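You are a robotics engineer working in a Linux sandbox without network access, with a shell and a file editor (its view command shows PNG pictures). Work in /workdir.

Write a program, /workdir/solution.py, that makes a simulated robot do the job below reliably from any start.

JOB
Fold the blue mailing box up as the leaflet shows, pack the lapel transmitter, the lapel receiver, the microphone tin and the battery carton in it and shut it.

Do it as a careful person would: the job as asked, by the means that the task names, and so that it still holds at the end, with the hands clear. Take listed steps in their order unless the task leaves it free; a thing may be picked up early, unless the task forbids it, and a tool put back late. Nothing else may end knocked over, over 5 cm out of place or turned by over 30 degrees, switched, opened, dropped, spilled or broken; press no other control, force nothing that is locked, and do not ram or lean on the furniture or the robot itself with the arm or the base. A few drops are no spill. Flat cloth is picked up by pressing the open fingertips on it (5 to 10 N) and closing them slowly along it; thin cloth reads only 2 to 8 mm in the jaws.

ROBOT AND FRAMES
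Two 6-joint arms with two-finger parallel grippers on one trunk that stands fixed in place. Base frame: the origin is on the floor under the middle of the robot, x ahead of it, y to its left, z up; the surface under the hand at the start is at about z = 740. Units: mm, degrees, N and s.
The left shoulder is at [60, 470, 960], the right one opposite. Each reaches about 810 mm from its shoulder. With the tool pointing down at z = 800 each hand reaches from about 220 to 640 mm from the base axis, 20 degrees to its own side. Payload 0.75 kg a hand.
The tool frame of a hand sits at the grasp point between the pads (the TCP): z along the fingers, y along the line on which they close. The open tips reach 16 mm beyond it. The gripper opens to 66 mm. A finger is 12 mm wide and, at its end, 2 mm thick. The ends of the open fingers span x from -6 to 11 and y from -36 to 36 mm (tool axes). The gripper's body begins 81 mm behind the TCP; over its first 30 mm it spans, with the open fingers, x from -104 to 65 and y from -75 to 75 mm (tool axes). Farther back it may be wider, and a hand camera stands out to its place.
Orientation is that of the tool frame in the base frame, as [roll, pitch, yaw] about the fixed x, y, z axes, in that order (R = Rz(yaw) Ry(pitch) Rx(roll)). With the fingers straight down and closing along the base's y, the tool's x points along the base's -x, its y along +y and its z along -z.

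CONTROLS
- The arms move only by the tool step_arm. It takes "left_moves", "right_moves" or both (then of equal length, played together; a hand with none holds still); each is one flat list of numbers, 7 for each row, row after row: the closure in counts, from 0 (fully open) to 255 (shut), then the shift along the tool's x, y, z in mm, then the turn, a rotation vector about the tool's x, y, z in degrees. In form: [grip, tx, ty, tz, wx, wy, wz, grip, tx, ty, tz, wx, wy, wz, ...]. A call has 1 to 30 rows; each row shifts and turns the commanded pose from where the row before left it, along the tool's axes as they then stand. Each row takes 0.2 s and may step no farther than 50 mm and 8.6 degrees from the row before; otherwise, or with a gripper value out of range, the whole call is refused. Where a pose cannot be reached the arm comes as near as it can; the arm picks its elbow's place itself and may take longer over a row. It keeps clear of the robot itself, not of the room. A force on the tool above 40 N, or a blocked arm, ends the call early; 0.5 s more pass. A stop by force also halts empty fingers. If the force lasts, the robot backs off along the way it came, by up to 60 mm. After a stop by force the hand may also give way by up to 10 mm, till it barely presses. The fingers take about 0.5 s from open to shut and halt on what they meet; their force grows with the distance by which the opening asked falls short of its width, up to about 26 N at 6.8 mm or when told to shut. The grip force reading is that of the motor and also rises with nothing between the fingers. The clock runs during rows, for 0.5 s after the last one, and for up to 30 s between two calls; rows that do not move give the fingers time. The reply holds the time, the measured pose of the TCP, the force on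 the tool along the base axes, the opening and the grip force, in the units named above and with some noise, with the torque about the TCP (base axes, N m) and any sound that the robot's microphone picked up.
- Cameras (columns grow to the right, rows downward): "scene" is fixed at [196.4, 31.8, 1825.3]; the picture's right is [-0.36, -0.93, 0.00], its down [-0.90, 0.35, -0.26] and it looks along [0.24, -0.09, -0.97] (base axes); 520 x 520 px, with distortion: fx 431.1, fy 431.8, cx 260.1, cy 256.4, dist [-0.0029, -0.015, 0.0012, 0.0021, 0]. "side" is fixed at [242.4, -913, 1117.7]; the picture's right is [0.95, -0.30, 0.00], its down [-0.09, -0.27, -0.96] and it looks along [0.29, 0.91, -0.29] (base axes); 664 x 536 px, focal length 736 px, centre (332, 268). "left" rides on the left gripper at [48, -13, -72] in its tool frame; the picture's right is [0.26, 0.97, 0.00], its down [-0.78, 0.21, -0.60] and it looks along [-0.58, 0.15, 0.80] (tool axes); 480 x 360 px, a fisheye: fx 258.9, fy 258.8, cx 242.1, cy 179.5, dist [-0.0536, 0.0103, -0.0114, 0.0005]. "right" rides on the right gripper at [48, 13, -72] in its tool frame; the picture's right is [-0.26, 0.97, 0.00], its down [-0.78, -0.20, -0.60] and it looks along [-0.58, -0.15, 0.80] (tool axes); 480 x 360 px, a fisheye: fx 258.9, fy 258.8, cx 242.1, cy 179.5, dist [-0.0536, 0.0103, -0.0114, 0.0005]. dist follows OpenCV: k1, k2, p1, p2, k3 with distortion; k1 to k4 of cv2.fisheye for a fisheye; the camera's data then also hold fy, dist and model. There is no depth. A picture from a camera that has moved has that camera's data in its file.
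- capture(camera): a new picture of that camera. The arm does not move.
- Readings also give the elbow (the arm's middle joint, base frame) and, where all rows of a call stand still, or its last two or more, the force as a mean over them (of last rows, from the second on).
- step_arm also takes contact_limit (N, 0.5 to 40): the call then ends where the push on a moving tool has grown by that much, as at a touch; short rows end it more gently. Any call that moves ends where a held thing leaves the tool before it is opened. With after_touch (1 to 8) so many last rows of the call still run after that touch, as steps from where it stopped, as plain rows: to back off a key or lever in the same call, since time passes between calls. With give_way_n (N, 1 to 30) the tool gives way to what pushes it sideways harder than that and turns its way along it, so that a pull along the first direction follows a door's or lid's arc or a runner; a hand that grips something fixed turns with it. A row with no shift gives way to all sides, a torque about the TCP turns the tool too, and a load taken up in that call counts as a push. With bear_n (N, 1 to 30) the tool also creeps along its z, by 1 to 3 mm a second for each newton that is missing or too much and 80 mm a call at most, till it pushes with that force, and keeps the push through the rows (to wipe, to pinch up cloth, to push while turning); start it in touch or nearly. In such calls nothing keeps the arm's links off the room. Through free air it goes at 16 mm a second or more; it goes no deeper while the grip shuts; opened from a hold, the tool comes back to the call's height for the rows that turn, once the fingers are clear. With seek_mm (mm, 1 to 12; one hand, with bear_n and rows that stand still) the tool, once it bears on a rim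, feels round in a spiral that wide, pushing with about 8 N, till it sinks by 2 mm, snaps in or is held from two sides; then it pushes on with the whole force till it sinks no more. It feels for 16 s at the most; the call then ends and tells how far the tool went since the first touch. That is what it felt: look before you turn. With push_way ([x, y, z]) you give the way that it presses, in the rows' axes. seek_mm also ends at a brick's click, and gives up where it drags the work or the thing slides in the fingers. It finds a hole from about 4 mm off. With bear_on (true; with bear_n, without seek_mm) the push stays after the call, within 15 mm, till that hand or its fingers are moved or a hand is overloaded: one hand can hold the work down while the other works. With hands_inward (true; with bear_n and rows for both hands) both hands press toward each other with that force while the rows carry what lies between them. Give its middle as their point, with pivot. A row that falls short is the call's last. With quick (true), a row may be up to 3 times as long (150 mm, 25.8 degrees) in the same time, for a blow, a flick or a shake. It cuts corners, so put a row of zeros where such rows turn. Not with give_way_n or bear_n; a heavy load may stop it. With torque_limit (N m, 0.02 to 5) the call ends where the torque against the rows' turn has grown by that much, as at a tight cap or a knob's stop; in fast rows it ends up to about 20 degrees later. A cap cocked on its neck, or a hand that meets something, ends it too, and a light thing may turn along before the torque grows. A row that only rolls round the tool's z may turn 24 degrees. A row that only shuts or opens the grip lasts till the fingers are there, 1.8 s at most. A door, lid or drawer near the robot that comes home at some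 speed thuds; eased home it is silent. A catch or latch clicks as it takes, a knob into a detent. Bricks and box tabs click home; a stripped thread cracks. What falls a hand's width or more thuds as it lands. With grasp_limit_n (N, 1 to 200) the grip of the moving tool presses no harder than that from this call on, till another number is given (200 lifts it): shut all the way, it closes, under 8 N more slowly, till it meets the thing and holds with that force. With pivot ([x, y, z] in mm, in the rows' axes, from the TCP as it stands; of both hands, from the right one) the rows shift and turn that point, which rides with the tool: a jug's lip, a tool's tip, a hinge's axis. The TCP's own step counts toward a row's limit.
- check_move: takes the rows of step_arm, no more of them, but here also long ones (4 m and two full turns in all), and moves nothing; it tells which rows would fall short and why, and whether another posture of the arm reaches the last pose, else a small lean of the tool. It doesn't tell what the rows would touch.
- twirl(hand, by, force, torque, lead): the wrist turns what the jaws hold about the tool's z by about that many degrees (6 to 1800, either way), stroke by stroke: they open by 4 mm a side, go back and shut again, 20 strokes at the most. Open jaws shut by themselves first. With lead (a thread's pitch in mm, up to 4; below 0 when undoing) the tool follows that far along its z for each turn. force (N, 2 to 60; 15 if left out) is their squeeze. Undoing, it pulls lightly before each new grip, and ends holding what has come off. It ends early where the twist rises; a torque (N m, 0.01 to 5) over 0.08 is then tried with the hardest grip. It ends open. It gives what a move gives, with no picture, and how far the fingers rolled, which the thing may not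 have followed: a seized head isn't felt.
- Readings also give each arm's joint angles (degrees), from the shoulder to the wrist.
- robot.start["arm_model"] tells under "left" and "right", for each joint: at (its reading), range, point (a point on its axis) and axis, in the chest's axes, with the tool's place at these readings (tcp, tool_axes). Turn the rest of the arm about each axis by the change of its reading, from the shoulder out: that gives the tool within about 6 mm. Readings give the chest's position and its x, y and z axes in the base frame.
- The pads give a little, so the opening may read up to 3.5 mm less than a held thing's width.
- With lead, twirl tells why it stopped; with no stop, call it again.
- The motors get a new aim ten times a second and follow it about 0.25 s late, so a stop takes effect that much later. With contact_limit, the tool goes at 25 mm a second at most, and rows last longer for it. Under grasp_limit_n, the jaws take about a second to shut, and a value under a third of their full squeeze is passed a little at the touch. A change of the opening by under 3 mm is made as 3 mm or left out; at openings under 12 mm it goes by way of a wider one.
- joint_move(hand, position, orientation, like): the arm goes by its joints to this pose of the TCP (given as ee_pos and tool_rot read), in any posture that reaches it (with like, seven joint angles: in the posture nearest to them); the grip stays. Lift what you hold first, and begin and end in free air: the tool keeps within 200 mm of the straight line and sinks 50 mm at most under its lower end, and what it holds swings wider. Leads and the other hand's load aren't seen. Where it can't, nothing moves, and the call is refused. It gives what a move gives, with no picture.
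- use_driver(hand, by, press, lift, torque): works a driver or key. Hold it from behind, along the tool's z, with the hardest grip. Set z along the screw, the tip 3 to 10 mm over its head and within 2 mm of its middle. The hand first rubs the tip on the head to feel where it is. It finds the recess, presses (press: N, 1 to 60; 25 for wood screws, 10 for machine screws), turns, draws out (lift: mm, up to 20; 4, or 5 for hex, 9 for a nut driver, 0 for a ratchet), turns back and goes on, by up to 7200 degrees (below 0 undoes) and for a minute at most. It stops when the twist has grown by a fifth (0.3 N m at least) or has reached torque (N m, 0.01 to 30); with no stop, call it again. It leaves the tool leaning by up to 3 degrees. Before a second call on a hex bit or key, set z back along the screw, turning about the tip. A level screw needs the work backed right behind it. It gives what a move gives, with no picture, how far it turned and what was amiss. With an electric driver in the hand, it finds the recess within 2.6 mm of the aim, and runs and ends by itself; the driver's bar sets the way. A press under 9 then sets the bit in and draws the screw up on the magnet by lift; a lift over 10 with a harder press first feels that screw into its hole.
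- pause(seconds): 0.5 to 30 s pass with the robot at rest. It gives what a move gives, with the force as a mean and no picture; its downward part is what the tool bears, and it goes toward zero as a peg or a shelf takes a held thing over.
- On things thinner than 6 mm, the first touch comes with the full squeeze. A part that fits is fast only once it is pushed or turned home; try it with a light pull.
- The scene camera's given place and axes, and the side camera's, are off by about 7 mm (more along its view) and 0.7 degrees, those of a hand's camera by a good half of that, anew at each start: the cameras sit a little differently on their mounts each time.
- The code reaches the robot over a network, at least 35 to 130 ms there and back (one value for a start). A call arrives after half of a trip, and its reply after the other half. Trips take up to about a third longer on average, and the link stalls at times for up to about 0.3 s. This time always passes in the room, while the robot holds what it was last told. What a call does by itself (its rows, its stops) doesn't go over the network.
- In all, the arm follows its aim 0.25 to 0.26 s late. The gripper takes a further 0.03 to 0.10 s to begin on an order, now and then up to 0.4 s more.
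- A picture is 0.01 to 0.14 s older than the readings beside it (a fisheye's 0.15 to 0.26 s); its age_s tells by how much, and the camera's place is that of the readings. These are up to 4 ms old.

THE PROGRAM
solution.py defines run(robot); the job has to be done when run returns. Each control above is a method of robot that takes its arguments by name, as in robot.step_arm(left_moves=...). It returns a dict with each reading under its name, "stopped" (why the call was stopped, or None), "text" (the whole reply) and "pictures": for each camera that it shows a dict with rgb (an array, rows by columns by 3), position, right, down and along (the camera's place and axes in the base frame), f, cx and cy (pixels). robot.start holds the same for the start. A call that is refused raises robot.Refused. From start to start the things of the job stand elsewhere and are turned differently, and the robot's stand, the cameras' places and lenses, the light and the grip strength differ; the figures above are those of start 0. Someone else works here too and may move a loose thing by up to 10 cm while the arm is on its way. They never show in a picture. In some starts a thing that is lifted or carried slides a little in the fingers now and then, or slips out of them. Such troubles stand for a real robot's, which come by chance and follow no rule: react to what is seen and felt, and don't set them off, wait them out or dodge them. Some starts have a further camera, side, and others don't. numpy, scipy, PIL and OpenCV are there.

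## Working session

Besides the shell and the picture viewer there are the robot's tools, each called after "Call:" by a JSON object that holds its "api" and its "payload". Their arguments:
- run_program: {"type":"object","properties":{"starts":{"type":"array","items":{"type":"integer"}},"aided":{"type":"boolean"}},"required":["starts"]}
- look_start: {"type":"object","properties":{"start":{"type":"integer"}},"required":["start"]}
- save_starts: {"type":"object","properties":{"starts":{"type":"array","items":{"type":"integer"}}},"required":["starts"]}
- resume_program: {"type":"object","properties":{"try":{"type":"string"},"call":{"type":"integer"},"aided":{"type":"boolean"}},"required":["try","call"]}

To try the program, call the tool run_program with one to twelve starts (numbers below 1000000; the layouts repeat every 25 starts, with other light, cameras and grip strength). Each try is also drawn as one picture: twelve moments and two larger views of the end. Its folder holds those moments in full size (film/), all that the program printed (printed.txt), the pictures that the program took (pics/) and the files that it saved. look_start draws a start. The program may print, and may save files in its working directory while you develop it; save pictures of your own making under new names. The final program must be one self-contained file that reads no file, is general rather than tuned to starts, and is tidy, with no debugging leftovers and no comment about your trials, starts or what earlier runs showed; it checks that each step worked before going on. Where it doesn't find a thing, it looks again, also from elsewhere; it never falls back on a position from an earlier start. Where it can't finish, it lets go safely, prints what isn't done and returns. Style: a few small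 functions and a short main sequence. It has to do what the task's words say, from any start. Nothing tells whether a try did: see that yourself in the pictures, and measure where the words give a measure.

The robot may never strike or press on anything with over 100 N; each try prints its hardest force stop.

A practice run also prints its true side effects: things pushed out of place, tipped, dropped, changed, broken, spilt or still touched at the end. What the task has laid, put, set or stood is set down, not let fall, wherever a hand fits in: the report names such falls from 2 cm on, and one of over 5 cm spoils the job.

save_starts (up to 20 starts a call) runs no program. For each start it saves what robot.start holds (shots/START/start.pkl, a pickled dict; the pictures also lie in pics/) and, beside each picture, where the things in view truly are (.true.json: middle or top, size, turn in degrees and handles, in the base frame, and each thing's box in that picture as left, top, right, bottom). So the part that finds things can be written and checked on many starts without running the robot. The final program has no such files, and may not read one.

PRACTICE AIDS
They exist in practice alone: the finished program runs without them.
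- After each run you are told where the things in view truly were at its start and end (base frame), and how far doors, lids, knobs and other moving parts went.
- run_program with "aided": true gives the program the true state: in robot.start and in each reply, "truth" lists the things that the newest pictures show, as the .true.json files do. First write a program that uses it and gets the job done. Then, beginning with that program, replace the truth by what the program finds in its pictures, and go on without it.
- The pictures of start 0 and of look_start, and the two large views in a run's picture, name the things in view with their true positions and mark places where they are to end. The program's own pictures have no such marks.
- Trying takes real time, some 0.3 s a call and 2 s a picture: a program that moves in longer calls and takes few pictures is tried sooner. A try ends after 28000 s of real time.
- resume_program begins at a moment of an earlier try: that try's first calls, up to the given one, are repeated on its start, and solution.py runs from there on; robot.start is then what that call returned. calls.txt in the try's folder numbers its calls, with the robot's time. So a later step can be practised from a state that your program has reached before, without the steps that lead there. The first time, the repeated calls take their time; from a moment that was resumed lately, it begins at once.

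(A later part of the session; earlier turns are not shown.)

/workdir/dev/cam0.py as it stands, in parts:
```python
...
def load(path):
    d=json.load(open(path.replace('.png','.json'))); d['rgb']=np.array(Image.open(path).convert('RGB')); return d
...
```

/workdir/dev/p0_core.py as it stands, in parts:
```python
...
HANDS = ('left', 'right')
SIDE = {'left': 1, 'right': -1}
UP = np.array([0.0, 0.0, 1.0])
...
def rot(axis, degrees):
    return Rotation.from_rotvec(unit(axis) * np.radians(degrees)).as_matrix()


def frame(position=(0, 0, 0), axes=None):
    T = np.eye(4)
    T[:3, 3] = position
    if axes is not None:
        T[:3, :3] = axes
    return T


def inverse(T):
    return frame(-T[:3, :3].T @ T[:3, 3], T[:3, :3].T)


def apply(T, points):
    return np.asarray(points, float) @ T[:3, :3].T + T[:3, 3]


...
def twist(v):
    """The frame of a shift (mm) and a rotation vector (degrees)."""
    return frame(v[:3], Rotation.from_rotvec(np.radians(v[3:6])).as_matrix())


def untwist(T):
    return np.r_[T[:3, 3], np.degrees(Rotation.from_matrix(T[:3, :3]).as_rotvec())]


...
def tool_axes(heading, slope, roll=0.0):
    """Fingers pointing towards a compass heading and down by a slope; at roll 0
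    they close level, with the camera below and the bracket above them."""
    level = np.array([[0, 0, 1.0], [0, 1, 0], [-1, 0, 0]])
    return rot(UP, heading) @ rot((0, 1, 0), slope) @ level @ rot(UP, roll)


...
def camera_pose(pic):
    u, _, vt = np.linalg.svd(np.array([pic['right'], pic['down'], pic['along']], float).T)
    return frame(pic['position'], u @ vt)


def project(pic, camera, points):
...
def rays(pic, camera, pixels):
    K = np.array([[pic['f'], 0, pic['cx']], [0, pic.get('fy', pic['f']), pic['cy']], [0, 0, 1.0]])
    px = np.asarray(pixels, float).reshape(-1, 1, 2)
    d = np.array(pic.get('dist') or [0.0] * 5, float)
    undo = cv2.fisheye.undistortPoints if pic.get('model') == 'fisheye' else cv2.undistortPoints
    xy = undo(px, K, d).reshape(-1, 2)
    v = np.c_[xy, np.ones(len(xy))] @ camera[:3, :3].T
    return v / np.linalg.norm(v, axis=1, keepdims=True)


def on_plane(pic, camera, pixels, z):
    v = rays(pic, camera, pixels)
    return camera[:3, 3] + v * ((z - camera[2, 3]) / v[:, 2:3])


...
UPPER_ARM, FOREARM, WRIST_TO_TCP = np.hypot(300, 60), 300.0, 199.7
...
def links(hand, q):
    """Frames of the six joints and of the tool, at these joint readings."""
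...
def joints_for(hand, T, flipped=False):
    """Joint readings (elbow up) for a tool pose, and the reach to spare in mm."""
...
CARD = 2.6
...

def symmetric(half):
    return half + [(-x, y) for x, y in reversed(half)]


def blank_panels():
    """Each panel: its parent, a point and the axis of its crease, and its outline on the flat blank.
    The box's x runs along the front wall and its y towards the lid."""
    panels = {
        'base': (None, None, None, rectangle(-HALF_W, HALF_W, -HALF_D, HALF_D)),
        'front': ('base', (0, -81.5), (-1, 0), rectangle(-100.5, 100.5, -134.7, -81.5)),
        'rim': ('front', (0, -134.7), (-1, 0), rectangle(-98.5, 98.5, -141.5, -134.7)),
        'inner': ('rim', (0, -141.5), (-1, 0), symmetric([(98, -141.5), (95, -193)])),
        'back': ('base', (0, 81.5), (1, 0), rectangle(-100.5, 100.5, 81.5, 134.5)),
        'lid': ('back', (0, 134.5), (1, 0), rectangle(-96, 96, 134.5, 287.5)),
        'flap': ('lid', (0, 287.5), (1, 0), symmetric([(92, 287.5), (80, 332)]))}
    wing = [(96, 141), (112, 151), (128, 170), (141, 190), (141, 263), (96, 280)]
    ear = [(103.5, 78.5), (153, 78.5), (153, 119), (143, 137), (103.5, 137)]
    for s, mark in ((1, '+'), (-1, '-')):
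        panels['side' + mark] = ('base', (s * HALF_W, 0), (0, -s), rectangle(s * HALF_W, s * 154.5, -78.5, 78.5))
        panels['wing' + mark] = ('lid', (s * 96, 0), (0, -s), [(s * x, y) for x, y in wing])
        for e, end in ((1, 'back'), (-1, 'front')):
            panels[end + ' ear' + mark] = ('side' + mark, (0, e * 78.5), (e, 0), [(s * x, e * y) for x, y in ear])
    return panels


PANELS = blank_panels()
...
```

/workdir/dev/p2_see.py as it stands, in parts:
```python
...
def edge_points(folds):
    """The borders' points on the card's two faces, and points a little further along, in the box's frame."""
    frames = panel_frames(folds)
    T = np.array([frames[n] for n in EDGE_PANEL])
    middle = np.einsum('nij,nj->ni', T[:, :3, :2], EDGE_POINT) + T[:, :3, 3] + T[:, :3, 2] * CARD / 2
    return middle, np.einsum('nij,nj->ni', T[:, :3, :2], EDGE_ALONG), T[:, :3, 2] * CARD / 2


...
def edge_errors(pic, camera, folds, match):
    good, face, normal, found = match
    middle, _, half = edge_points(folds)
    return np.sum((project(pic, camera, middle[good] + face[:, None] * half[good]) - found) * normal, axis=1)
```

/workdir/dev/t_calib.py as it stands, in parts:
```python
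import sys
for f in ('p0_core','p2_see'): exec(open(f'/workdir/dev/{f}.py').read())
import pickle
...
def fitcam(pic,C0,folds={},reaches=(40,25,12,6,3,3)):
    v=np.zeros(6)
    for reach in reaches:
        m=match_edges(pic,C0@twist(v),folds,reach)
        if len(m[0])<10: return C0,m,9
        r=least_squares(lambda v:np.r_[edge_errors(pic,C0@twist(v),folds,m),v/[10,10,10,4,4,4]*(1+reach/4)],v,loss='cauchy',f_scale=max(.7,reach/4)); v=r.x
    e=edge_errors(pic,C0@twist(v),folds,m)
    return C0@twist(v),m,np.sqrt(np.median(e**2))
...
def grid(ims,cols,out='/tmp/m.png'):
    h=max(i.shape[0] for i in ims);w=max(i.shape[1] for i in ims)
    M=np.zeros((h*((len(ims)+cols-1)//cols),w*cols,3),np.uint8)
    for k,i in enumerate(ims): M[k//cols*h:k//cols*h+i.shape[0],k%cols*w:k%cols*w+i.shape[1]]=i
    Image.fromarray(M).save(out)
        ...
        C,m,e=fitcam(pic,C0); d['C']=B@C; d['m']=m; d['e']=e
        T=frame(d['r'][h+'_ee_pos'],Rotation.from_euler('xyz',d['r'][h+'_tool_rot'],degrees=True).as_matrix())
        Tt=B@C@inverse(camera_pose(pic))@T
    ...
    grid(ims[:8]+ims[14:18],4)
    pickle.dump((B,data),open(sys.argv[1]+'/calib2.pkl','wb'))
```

View /tmp/m.png

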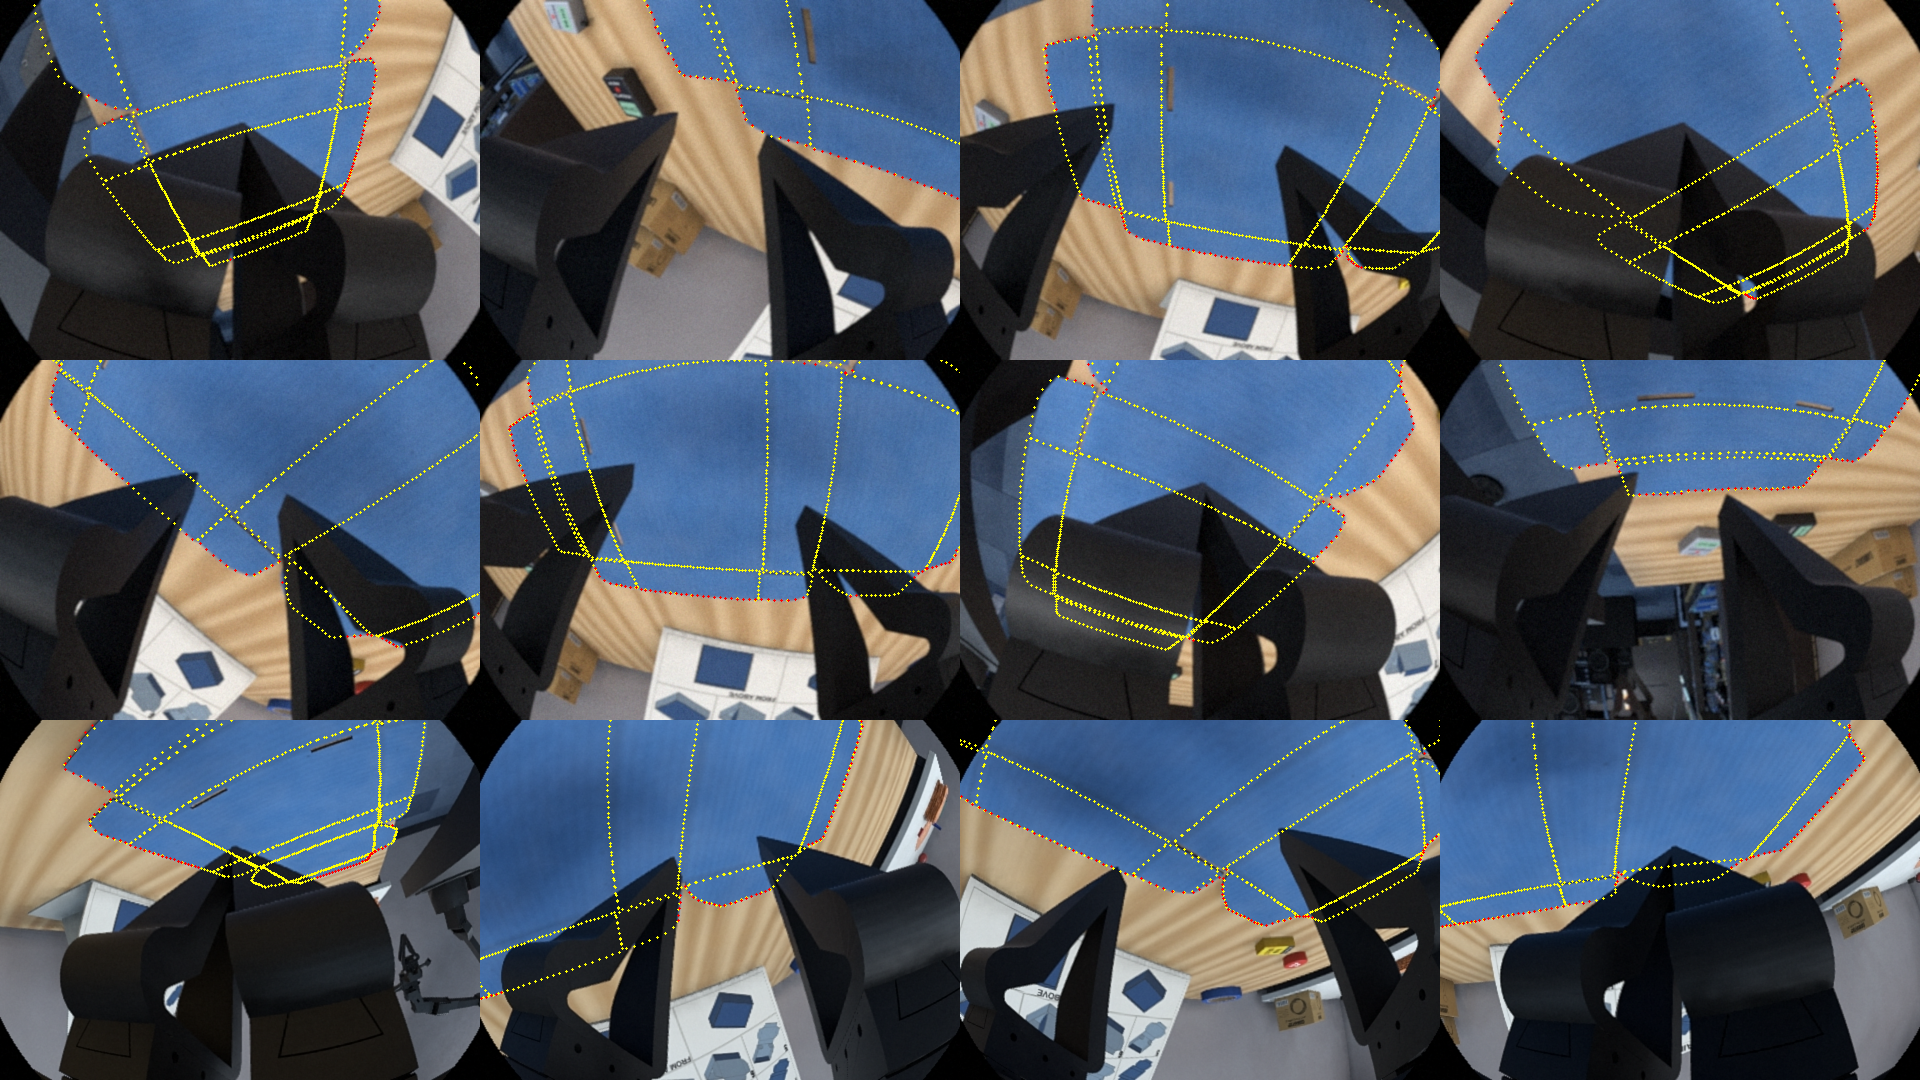

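```bash
cd /workdir; python3 dev/t_calib.py runs/004_start2 >/dev/null; cat > dev/t_ba.py <<'E'
import sys; sys.path.insert(0,'/workdir/dev')
from t_calib import *
np.set_printoptions(precision=2,suppress=True,linewidth=200)
AX=[(0,0,1),(0,1,0),(0,1,0),(1,0,0),(0,1,0),(1,0,0)]
def gtorque(h,q):
    L=links(h,q); s=SIDE[h]; sg=[-s,1,1,-s,1,-s]
    ms=[(1,0.79,(20,0,210)),(2,0.32,(105,0,0)),(3,0.41,(50,0,0)),(4,0.115,(46,0,10)),(5,0.85,(75,0,20))]
    t=np.zeros(6)
    for i,m,c in ms:
        P=apply(L[i],c)
        for j in range(i+1):
            t[j]+=sg[j]*np.dot(L[j][:3,:3]@AX[j],np.cross((P-L[j][:3,3])/1000,[0,0,-9.81*m]))
    return t
for run in sys.argv[1:]:
  B,data=pickle.load(open(run+'/calib2.pkl','rb'))
  for h in HANDS:
    D=[d for d in data[1:] if d['hand']==h and d['e']<.5]
    for d in D:
        d['T']=frame(d['r'][h+'_ee_pos'],Rotation.from_euler('xyz',d['r'][h+'_tool_rot'],degrees=True).as_matrix())
        d['q']=joints_for(h,d['T'])[0]; d['M']=inverse(d['T'])@camera_pose(d['pic']); d['t']=gtorque(h,d['q'])
    for mode in (0,1,2):
        def cam(x,d):
            dq=x[:6]+(x[15:21]*d['t'] if mode>0 else 0)+(x[21:27]*np.tanh(d['t']/.05) if mode>1 else 0)
            return inverse(B@twist([x[12],x[13],0,0,0,x[14]]))@links(h,d['q']+dq)[-1]@d['M']@twist(x[6:12])
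        sig=np.r_[[3]*6,[3,3,3,.4,.4,.4],[1,1,.5],[2]*6,[2]*6]
        f=lambda x:np.concatenate([edge_errors(d['pic'],cam(x,d),{},d['m']) for d in D]+[x/sig])
        r=least_squares(f,np.zeros(27),loss='soft_l1'); x=r.x
        print(run,h,mode,'rms %.2f'%np.sqrt(np.mean(r.fun**2)),'off',x[:6],'mount',x[6:12],'box',x[12:15],'\n      sag',x[15:21],'lash',x[21:27])
        if mode==2:
          for d in D:
            C,m,e=fitcam(d['pic'],cam(x,d),reaches=(6,3)); dd=untwist(inverse(cam(x,d)@inverse(d['M']))@C@inverse(d['M']))
            if len(sys.argv)==2: print('          ',dd,d['t'])
E
time python3 dev/t_ba.py runs/004_start10 runs/004_start2
```

```text
runs/004_start10 left 0 rms 0.95 off [ 0.96 -0.07  0.31  0.1  -3.43  2.47] mount [ 1.87  0.66  4.76 -0.07  0.14  0.07] box [ 1.52 -6.05 -1.25] 
      sag [0. 0. 0. 0. 0. 0.] lash [0. 0. 0. 0. 0. 0.]
runs/004_start10 left 1 rms 0.94 off [ 0.96 -0.37 -0.14  0.07 -3.41  2.44] mount [ 2.06 -0.07  6.26 -0.06  0.11  0.02] box [ 1.52 -5.94 -1.26] 
      sag [-0.   -0.    0.18  0.09 -0.17 -0.42] lash [0. 0. 0. 0. 0. 0.]
runs/004_start10 left 2 rms 0.91 off [ 0.96 -0.07 -0.44  0.18 -0.43  2.39] mount [ 2.07 -0.15  6.54 -0.01  0.14  0.03] box [ 1.52 -6.64 -1.23] 
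      sag [ 0.   -0.03  0.27  0.45 -0.17  0.51] lash [ 0.   -0.03 -0.19 -0.13 -2.93 -0.1 ]
runs/004_start10 right 0 rms 0.88 off [-0.62 -0.    0.07  0.99  1.18 -5.05] mount [ 1.07  0.84 -2.11 -0.32  0.04 -0.06] box [-2.79 -3.4  -0.51] 
      sag [0. 0. 0. 0. 0. 0.] lash [0. 0. 0. 0. 0. 0.]
runs/004_start10 right 1 rms 0.86 off [-0.62 -0.3  -0.2   0.97  1.1  -5.02] mount [ 1.48  0.35 -0.7  -0.21 -0.01 -0.1 ] box [-2.78 -2.95 -0.57] 
      sag [ 0.    0.    0.13 -0.12 -0.16  1.51] lash [0. 0. 0. 0. 0. 0.]
runs/004_start10 right 2 rms 0.86 off [-0.63 -0.31 -0.02  0.96  1.08 -5.02] mount [ 1.6   0.25 -0.37 -0.2  -0.02 -0.11] box [-2.75 -2.86 -0.57] 
      sag [-0.    0.01  0.11 -0.17 -0.08 -1.29] lash [ 0.   -0.14 -0.01  0.03 -0.05  0.25]
runs/004_start2 left 0 rms 0.81 off [-0.28  0.33 -0.39 -0.03  1.18 -2.35] mount [-1.42  3.69  3.66 -0.3  -0.26 -0.12] box [-1.18  0.63  0.76] 
      sag [0. 0. 0. 0. 0. 0.] lash [0. 0. 0. 0. 0. 0.]
runs/004_start2 left 1 rms 0.81 off [-0.27  0.32 -0.67 -0.08  1.25 -2.36] mount [-1.27  3.25  4.36 -0.33 -0.29 -0.13] box [-0.84  0.45  0.7 ] 
      sag [-0.   -0.01  0.06  0.15 -0.   -0.22] lash [0. 0. 0. 0. 0. 0.]
runs/004_start2 left 2 rms 0.80 off [-0.27  0.22 -0.46 -0.07  1.09 -2.38] mount [-1.21  3.31  4.32 -0.33 -0.29 -0.14] box [-0.81  0.44  0.7 ] 
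      sag [-0.   -0.01  0.06  0.07 -0.    3.08] lash [-0.    0.1  -0.2   0.03  0.15 -0.27]
runs/004_start2 right 0 rms 0.74 off [ 0.5   0.16 -0.32  0.61 -2.14  1.79] mount [-0.25  2.49 -5.7   0.02  0.37  0.31] box [2.59 4.34 1.17] 
      sag [0. 0. 0. 0. 0. 0.] lash [0. 0. 0. 0. 0. 0.]
runs/004_start2 right 1 rms 0.72 off [ 0.45  0.43 -0.63  0.69 -1.95  1.7 ] mount [-0.1   2.64 -6.51 -0.03  0.34  0.29] box [2.51 3.85 1.19] 
      sag [ 0.   -0.02  0.04  0.1  -0.17 -0.29] lash [0. 0. 0. 0. 0. 0.]
runs/004_start2 right 2 rms 0.72 off [ 0.45  0.3  -0.43  0.68 -1.58  1.71] mount [-0.12  2.61 -6.53 -0.03  0.34  0.29] box [2.49 3.8  1.18] 
      sag [ 0.   -0.02  0.04  0.11 -0.17 -0.27] lash [ 0.    0.13 -0.19 -0.01 -0.37  0.01]
real	0m56.424s
user	1m12.958s
sys	0m0.091s
```

```bash
cd /workdir; cat > dev/t_outline.py <<'E'
import sys; sys.path.insert(0,'/workdir/dev')
import t_calib
from t_calib import *
acc={}; pts=[]
for run in ('runs/004_start10','runs/004_start2'):
  B,data=pickle.load(open(run+'/calib2.pkl','rb'))
  for d in data[1:]:
    if d['e']>.5: continue
    C,m,e=fitcam(d['pic'],inverse(B)@d['C'],reaches=(6,4))
    good,face,normal,found=m
    for f in (1,-1):
        k=face==f
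        if k.sum()==0: continue
        P=on_plane(d['pic'],C,found[k],CARD if f>0 else 0)
        dist=np.linalg.norm(P-C[:3,3],axis=1); sl=C[2,3]/dist
        pts+= [(p[0],p[1],f) for p,s,dd in zip(P,sl,dist) if dd/s<600]
pts=np.array(pts); s=5
im=np.full((170*s,560*s,3),255,np.uint8)
P=lambda x,y:(int((y+210)*s*16),int(abs(x)*s*16))
for n,(_,_,_,o) in PANELS.items():
    if '-' in n: continue
    o=np.array(o)
    for a,b in zip(o,np.roll(o,-1,0)):
        if a[0]*b[0]<0: a=a*[a[0]>0,1]; b=b*[b[0]>0,1]
        cv2.line(im,P(*a),P(*b),(0,160,0),1,cv2.LINE_AA,4)
for x,y,f in pts: cv2.circle(im,P(x,y),20,(255,0,0) if f>0 else (0,0,255),-1,cv2.LINE_AA,4)
grid([im[:,:1400],im[:,1400:]],1)
E
python3 dev/t_outline.py
```

```text
Traceback (most recent call last):
  File "/workdir/dev/t_outline.py", line 14, in <module>
    P=on_plane(d['pic'],C,found[k],CARD if f>0 else 0)
  File "<string>", line 114, in on_plane
  File "<string>", line 106, in rays
ValueError: The truth value of an array with more than one element is ambiguous. Use a.any() or a.all()
```

View /tmp/m.png

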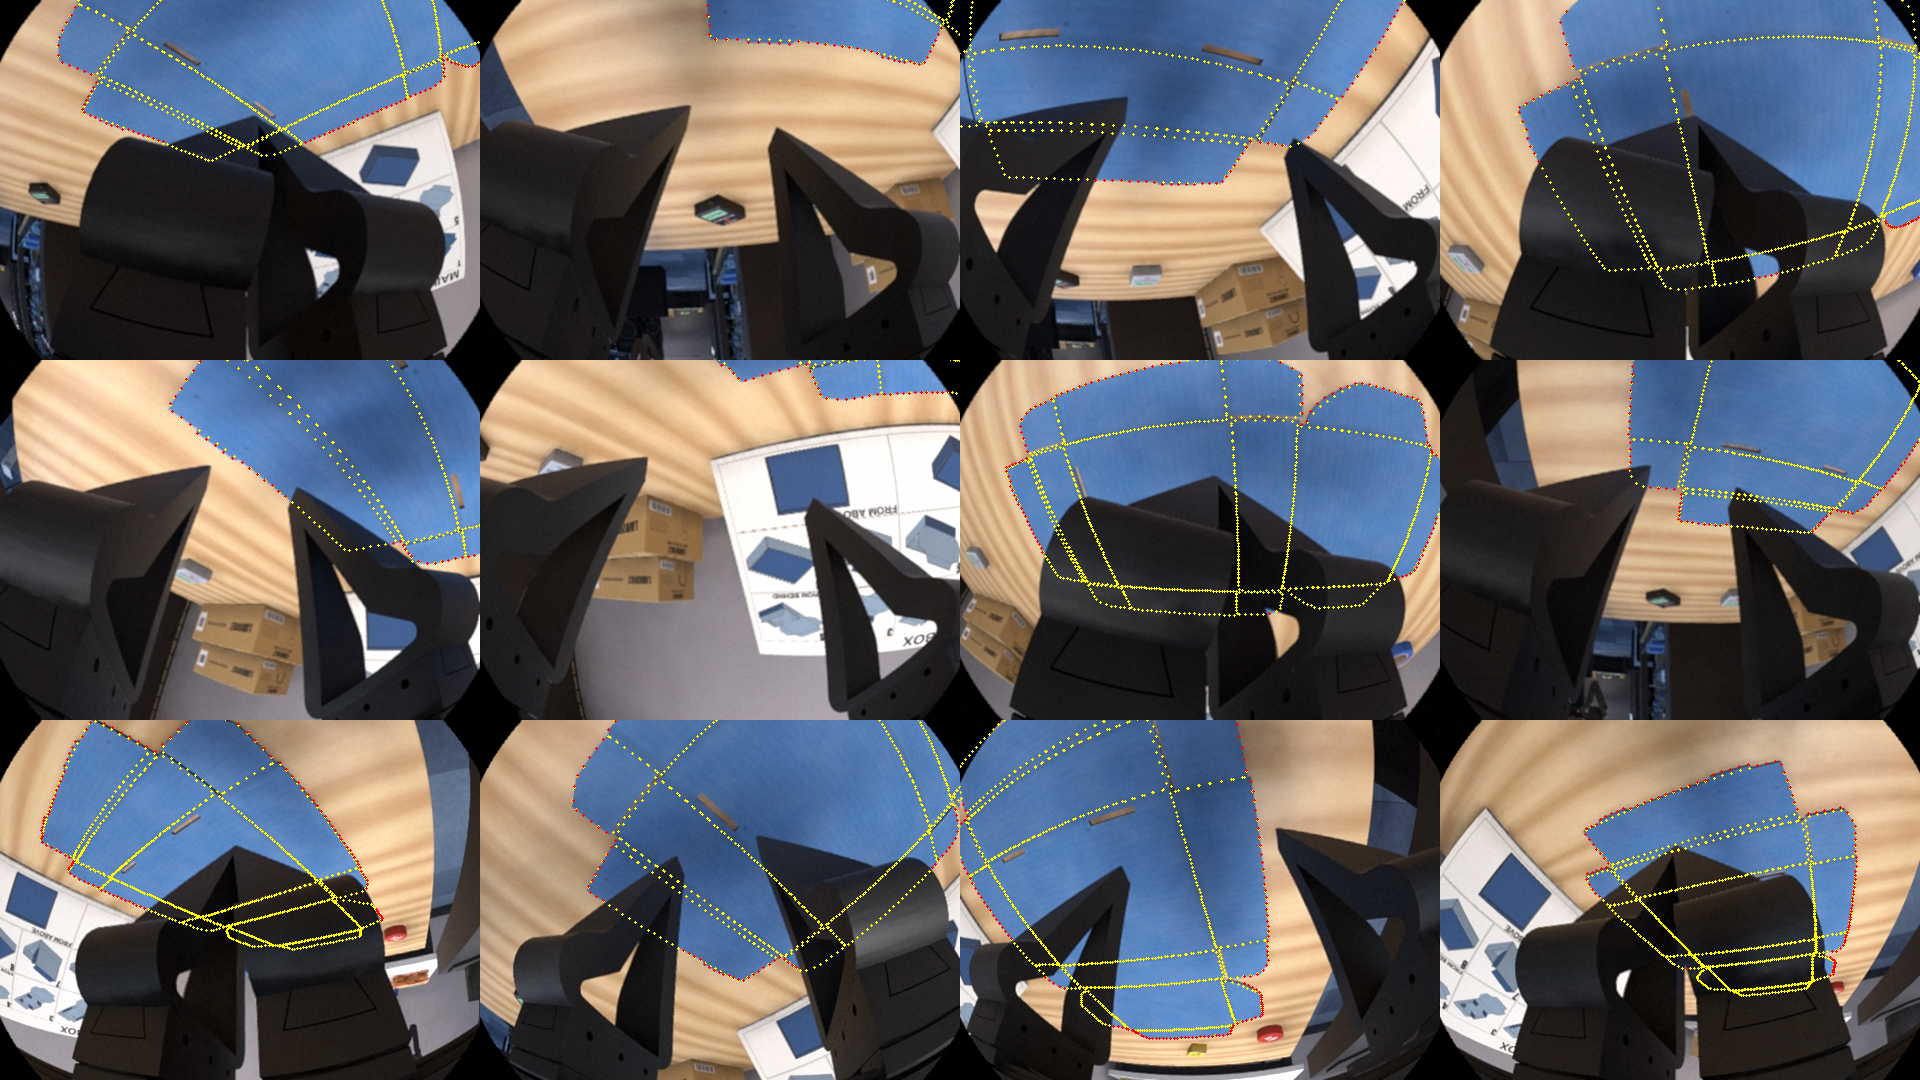

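```bash
cd /workdir; sed -i "s/d = np.array(pic.get('dist') or \[0.0\] \* 5, float)/d = np.array(pic.get('dist', np.zeros(5)), float)/" dev/p0_core.py; python3 dev/t_outline.py
```

```text
(no output)
```

View /tmp/m.png

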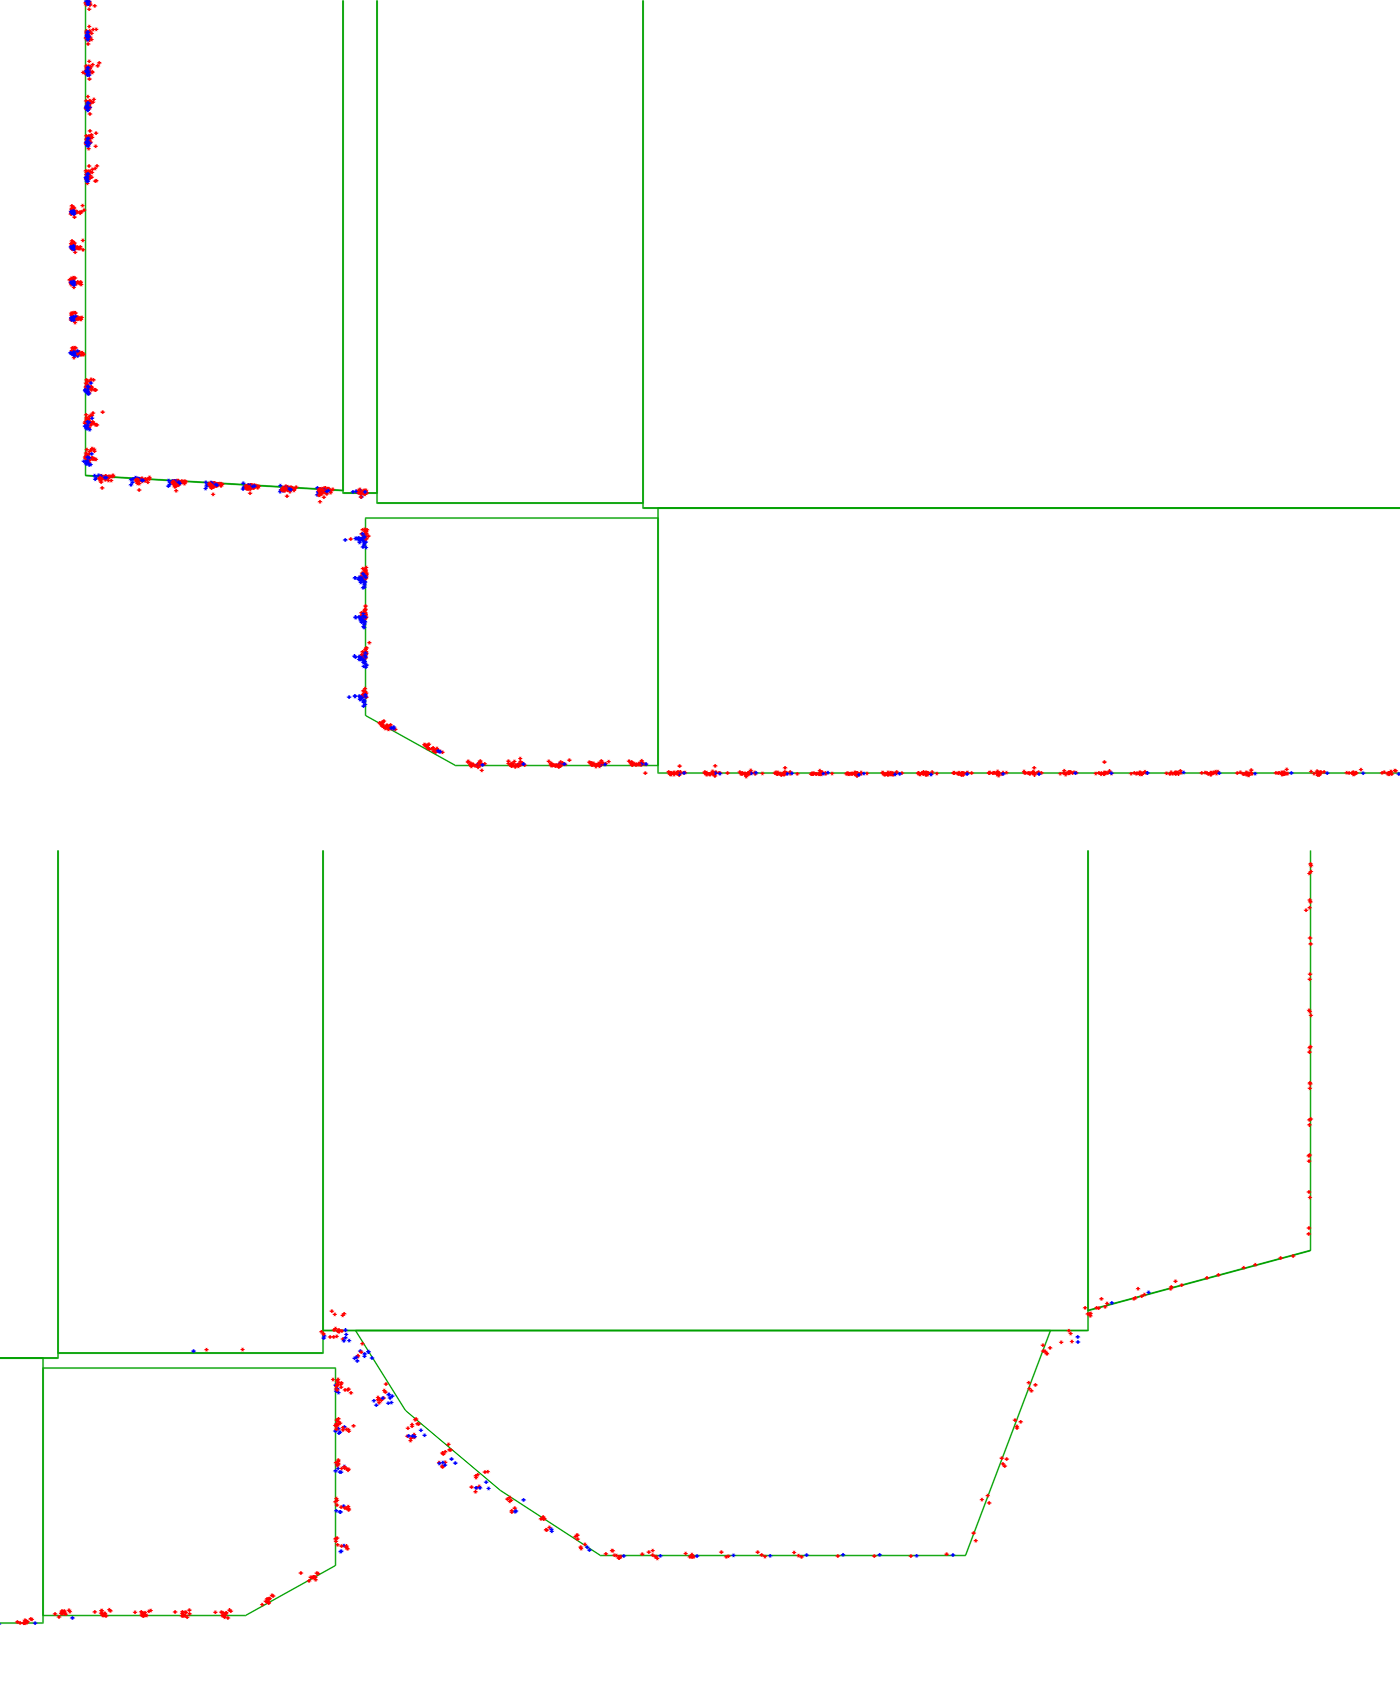

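```bash
cd /workdir; python3 - <<'E'
s=open('dev/p0_core.py').read()
s=s.replace("symmetric([(98, -141.5), (95, -193)])","symmetric(\n            [(98, -141.5), (95, -192.6), (73, -192.6), (72, -195.5), (40, -195.5), (39, -192.6)])")
s=s.replace("[(96, 141), (112, 151), (128, 170), (141, 190), (141, 263), (96, 280)]","[(96, 138.5), (110, 146.5), (122, 159), (141, 190.5), (141, 263), (96, 280)]")
s=s.replace("[(103.5, 78.5), (153, 78.5), (153, 119), (143, 137), (103.5, 137)]","[(103.5, 78.5), (152.7, 78.5), (152.7, 119), (142.5, 137.5), (103.5, 137.5)]")
open('dev/p0_core.py','w').write(s)
E
python3 dev/t_calib.py runs/004_start2 >/dev/null; python3 dev/t_calib.py runs/004_start10 >/dev/null
cat > dev/t_ba2.py <<'E'
import sys; sys.path.insert(0,'/workdir/dev'); runs=sys.argv[1:]; sys.argv=sys.argv[:1]
from t_ba import *
def fk(h,q,dl):
    s=SIDE[h]
    steps = (((60, 470 * s, 960), UP, -s * q[0]), ((0, 0, 0), (0, 1, 0), q[1]),((60, 0, 300+dl[0]), (0, 1, 0), q[2] - 90), ((200+dl[1], 0, 0), (1, 0, 0), -s * q[3]),((100, 0, 0), (0, 1, 0), q[4]), ((WRIST_TO_TCP, 0, 0), (1, 0, 0), -s * q[5]))
    T=np.eye(4)
    for a,b,c in steps: T=T@frame(a,rot(b,c))
    return T@frame(axes=tool_axes(0,0))
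for run in runs:
  B,data=pickle.load(open(run+'/calib2.pkl','rb'))
  for h in HANDS:
    D=[d for d in data[1:] if d['hand']==h and d['e']<.5 and len(d['m'][0])>40]
    for d in D:
        d['T']=frame(d['r'][h+'_ee_pos'],Rotation.from_euler('xyz',d['r'][h+'_tool_rot'],degrees=True).as_matrix())
        d['q']=joints_for(h,d['T'])[0]; d['M']=inverse(d['T'])@camera_pose(d['pic']); d['t']=gtorque(h,d['q'])
        d['dir']=np.tanh((joints_for(h,d['aim'])[0]-d['q'])/.15)
        mid,_,half=edge_points({}); g,face,nn,fo=d['m']; d['P']=mid[g]+face[:,None]*half[g]
    for mode in ('','b','bs','bsl','bsld'):
        def cam(x,d):
            dq=x[:6]+x[18:24]*d['t']+x[26:32]*d['dir']
            return inverse(B@twist(x[12:18]))@fk(h,d['q']+dq,x[24:26])@d['M']@twist(x[6:12])
        e=1e-3
        sig=np.r_[[3]*6,[3,3,3,.4,.4,.4],[5,5,5,.5,.5,.5] if 'b' in mode else [5,5,e,e,e,.5],[1 if 's' in mode else e]*6,[3 if 'l' in mode else e]*2,[.5 if 'd' in mode else e]*6]
        f=lambda x:np.concatenate([np.sum((project(d['pic'],cam(x*sig,d),d['P'])-d['m'][3])*d['m'][2],1) for d in D]+[x])
        r=least_squares(f,np.zeros(32),loss='soft_l1',f_scale=1); x=r.x*sig
        print(h,mode,'med %.3f'%np.median(abs(r.fun)),'off',x[:6],'mount',x[6:9],'box',x[12:18],'\n      sag',x[18:24],'len',x[24:26],'dir',x[26:32])
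E
time python3 dev/t_ba2.py runs/004_start10 runs/004_start2 | grep -A1 -E "^(left|right) (|bsld) med|med" | awk '/ med/{k=($2=="med"||$2=="bsld"); if(!k) print $1,$2,$3,$4} k'
```

```text
left  med 0.266 off [ 0.12 -0.13  0.36  0.1  -3.45  2.48] mount [2.16 0.49 4.88] box [ 9.34 -1.13  0.    0.   -0.   -0.43] 
      sag [ 0.  0.  0.  0.  0. -0.] len [-0. -0.] dir [-0. -0.  0. -0.  0.  0.]
left b med 0.206
left bs med 0.202
left bsl med 0.203
left bsld med 0.175 off [ 0.18 -0.43  0.61 -0.02 -3.44  2.47] mount [1.55 1.84 3.78] box [ 8.67 -0.8   2.87 -0.02 -0.32 -0.45] 
      sag [-0.    0.01 -0.11 -0.06  0.13  0.17] len [-2.73 -1.36] dir [-0.01  0.   -0.01 -0.08 -0.   -0.04]
right  med 0.282 off [-0.31 -0.05  0.13  0.99  1.16 -5.02] mount [ 0.99  0.88 -2.06] box [-5.13 -1.18  0.   -0.    0.   -0.21] 
      sag [ 0.  0.  0. -0.  0.  0.] len [-0. -0.] dir [ 0. -0. -0. -0.  0. -0.]
right b med 0.250
right bs med 0.230
right bsl med 0.230
right bsld med 0.213 off [-0.28 -0.05 -0.16  0.95  1.02 -5.01] mount [ 1.54  0.76 -0.94] box [-6.17 -1.65  0.76 -0.22  0.05 -0.21] 
      sag [-0.   -0.01  0.13 -0.04 -0.02  1.1 ] len [ 1.71 -1.55] dir [0.01 0.02 0.02 0.03 0.07 0.01]
left  med 0.226 off [ 0.16  0.35 -0.4  -0.03  1.2  -2.27] mount [-1.54  3.59  3.44] box [-4.32 -1.54  0.    0.   -0.    0.41] 
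      sag [-0.  0.  0.  0.  0. -0.] len [-0.  0.] dir [-0. -0. -0. -0.  0.  0.]
left b med 0.192
left bs med 0.196
left bsl med 0.192
left bsld med 0.201 off [ 0.11 -0.04 -0.42 -0.15  1.3  -2.35] mount [-2.04  4.13  2.21] box [-3.89 -1.55  4.47  0.01 -0.33  0.39] 
      sag [-0.   -0.    0.    0.05 -0.01 -0.03] len [-0.89 -0.56] dir [-0.03 -0.   -0.01  0.   -0.05  0.04]
right  med 0.191 off [-0.07  0.15 -0.29  0.61 -2.15  1.82] mount [-0.35  2.44 -5.56] box [ 8.19  0.59 -0.   -0.   -0.    0.55] 
      sag [ 0. -0. -0.  0. -0. -0.] len [-0.  0.] dir [ 0.  0. -0.  0. -0. -0.]
right b med 0.196
right bs med 0.203
right bsl med 0.196
right bsld med 0.194 off [-0.13 -0.06 -0.49  0.6  -1.96  1.75] mount [-0.14  1.94 -5.53] box [ 9.02  0.58  0.84  0.09 -0.29  0.6 ] 
      sag [ 0.   -0.    0.08  0.06 -0.23  0.26] len [-0.15  1.03] dir [ 0.   -0.02 -0.05 -0.01  0.02 -0.  ]
real	0m16.411s
user	0m32.027s
sys	0m0.090s
```

```bash
cd /workdir; cat > /tmp/a.py <<'E'
import sys; sys.path.insert(0,'/workdir/dev')
from t_calib import *
ims=[]
for run,h,mount in (('runs/004_start2','left',[-1.5,3.6,3.2,-.3,-.26,-.12]),('runs/004_start2','right',[-.3,2.3,-5.55,0.02,.37,.3])):
  B,data=pickle.load(open(run+'/calib2.pkl','rb'))
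  D=[d for d in data[1:] if d['hand']==h]
  for k in (0,2):
    d=D[k]; pic=d['pic']
    T=frame(d['r'][h+'_ee_pos'],Rotation.from_euler('xyz',d['r'][h+'_tool_rot'],degrees=True).as_matrix())
    M=inverse(T)@camera_pose(pic); print(M[:3].round(3).tolist(),d['r'][h+'_width']); M=M@twist(np.array(mount))
    g=(255*(pic['rgb']/255.)**.55).astype(np.uint8)
    im=cv2.resize(g,None,fx=2,fy=2,interpolation=cv2.INTER_CUBIC)
    w=d['r'][h+'_width']/2
    for s in (1,-1):
      for p in [(6,s*w,16),(-6,s*w,16),(6,s*(w+2),16),(6,s*w,0),(-6,s*w,0)]:
        u=(project(pic,M,np.array(p,float))+.5)*2; cv2.circle(im,tuple(u.astype(int).tolist()),2,(255,0,0) if p[2]>0 else (0,255,0),-1)
    ims.append(im[120:])
grid(ims,2)
E
python3 /tmp/a.py
```

```text
[[0.256, -0.777, -0.576, 47.919], [0.967, 0.205, 0.154, -13.234], [-0.002, -0.596, 0.803, -73.937]] 0.0
[[0.256, -0.777, -0.576, 47.812], [0.967, 0.205, 0.154, -13.065], [-0.001, -0.596, 0.803, -73.883]] 66.0
[[-0.256, -0.774, -0.579, 48.048], [0.967, -0.206, -0.152, 12.629], [-0.002, -0.599, 0.801, -72.371]] 0.0
[[-0.255, -0.775, -0.578, 47.694], [0.967, -0.204, -0.153, 12.918], [0.001, -0.598, 0.802, -72.974]] 66.0
```

View /tmp/m.png

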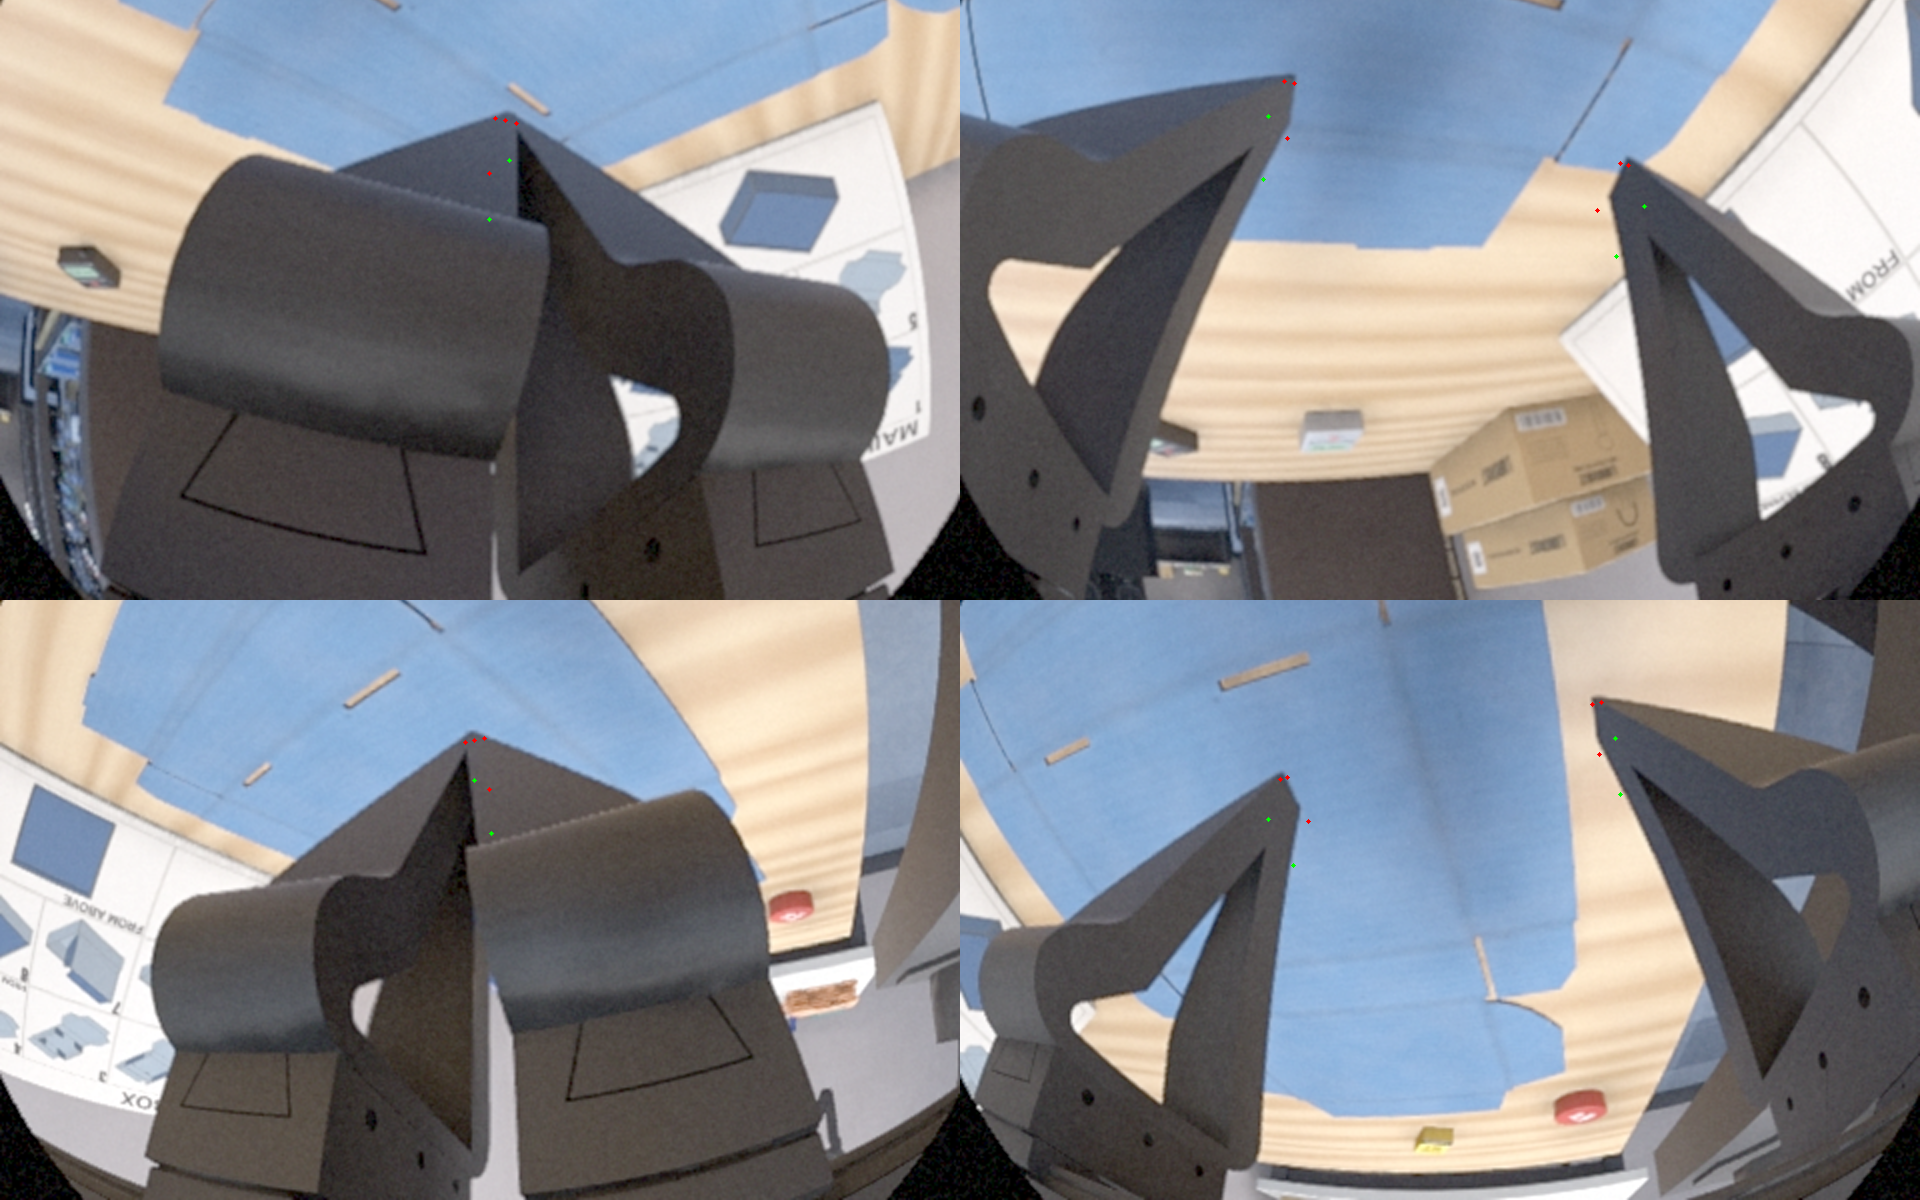

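```bash
cd /workdir; cat > /tmp/a.py <<'E'
import sys; sys.path.insert(0,'/workdir/dev')
from t_calib import *
run,h,mount=('runs/004_start2','left',[-1.5,3.6,3.2,-.3,-.26,-.12])
B,data=pickle.load(open(run+'/calib2.pkl','rb'))
D=[d for d in data[1:] if d['hand']==h]; d=D[2]; pic=d['pic']
T=frame(d['r'][h+'_ee_pos'],Rotation.from_euler('xyz',d['r'][h+'_tool_rot'],degrees=True).as_matrix())
M=inverse(T)@camera_pose(pic)@twist(np.array(mount))
def ray(u,v): return rays(pic,M,[(u/2-.5,(v+120)/2-.5)])[0]
def hit(u,v,y): r=ray(u,v); return M[:3,3]+r*(y-M[1,3])/r[1]
for u,v in [(1628,158),(1612,198),(1635,380),(1658,572),(1700,235),(1770,315),(1800,316),(1835,325),(1858,370),(1848,445),(1918,510),(1720,598)]: print('inner',hit(u-960,v,33))
# outer points in the shut picture: same x,z as the inner ones
for nm,(u,v),z in (('bump',(250,157),None),('bump2',(162,380),None),('base',(110,580),None),('ridge',(335,170),None)):
    r=ray(u,v); print(nm,[ (M[:3,3]+r*t).round(0).tolist() for t in (25,30,35,40,45,50,60)])
# side view of the hand
p=json=None
E
python3 /tmp/a.py; python3 -c "
from PIL import Image
a=Image.open('/workdir/runs/003_start0/pics/009_side.png').crop((0,60,330,380)).resize((825,800),Image.LANCZOS).point(lambda v:255*(v/255)**.45)
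a.save('/tmp/m.png')"
```

```text
inner [ 8.4 33.  13.9]
inner [-0.6 33.  12.6]
inner [-12.  33. -25.]
inner [-17.   33.  -57.3]
inner [ 13.  33. -18.]
inner [ 16.3  33.  -38.1]
inner [ 19.9  33.  -41.9]
inner [ 23.1  33.  -46.6]
inner [ 22.9  33.  -52.7]
inner [ 18.1  33.  -58.4]
inner [ 23.1  33.  -70. ]
inner [ -5.6  33.  -65.7]
bump [[30.0, -21.0, -53.0], [28.0, -23.0, -49.0], [25.0, -25.0, -45.0], [23.0, -26.0, -42.0], [20.0, -28.0, -38.0], [18.0, -30.0, -34.0], [12.0, -33.0, -26.0]]
bump2 [[23.0, -23.0, -62.0], [19.0, -25.0, -60.0], [15.0, -27.0, -57.0], [11.0, -29.0, -55.0], [7.0, -31.0, -53.0], [3.0, -33.0, -51.0], [-5.0, -37.0, -46.0]]
base [[20.0, -24.0, -72.0], [16.0, -26.0, -72.0], [11.0, -28.0, -72.0], [7.0, -30.0, -71.0], [2.0, -32.0, -71.0], [-2.0, -34.0, -71.0], [-11.0, -39.0, -70.0]]
ridge [[30.0, -17.0, -53.0], [27.0, -18.0, -48.0], [25.0, -19.0, -44.0], [22.0, -20.0, -40.0], [19.0, -21.0, -36.0], [17.0, -21.0, -32.0], [12.0, -23.0, -23.0]]
```

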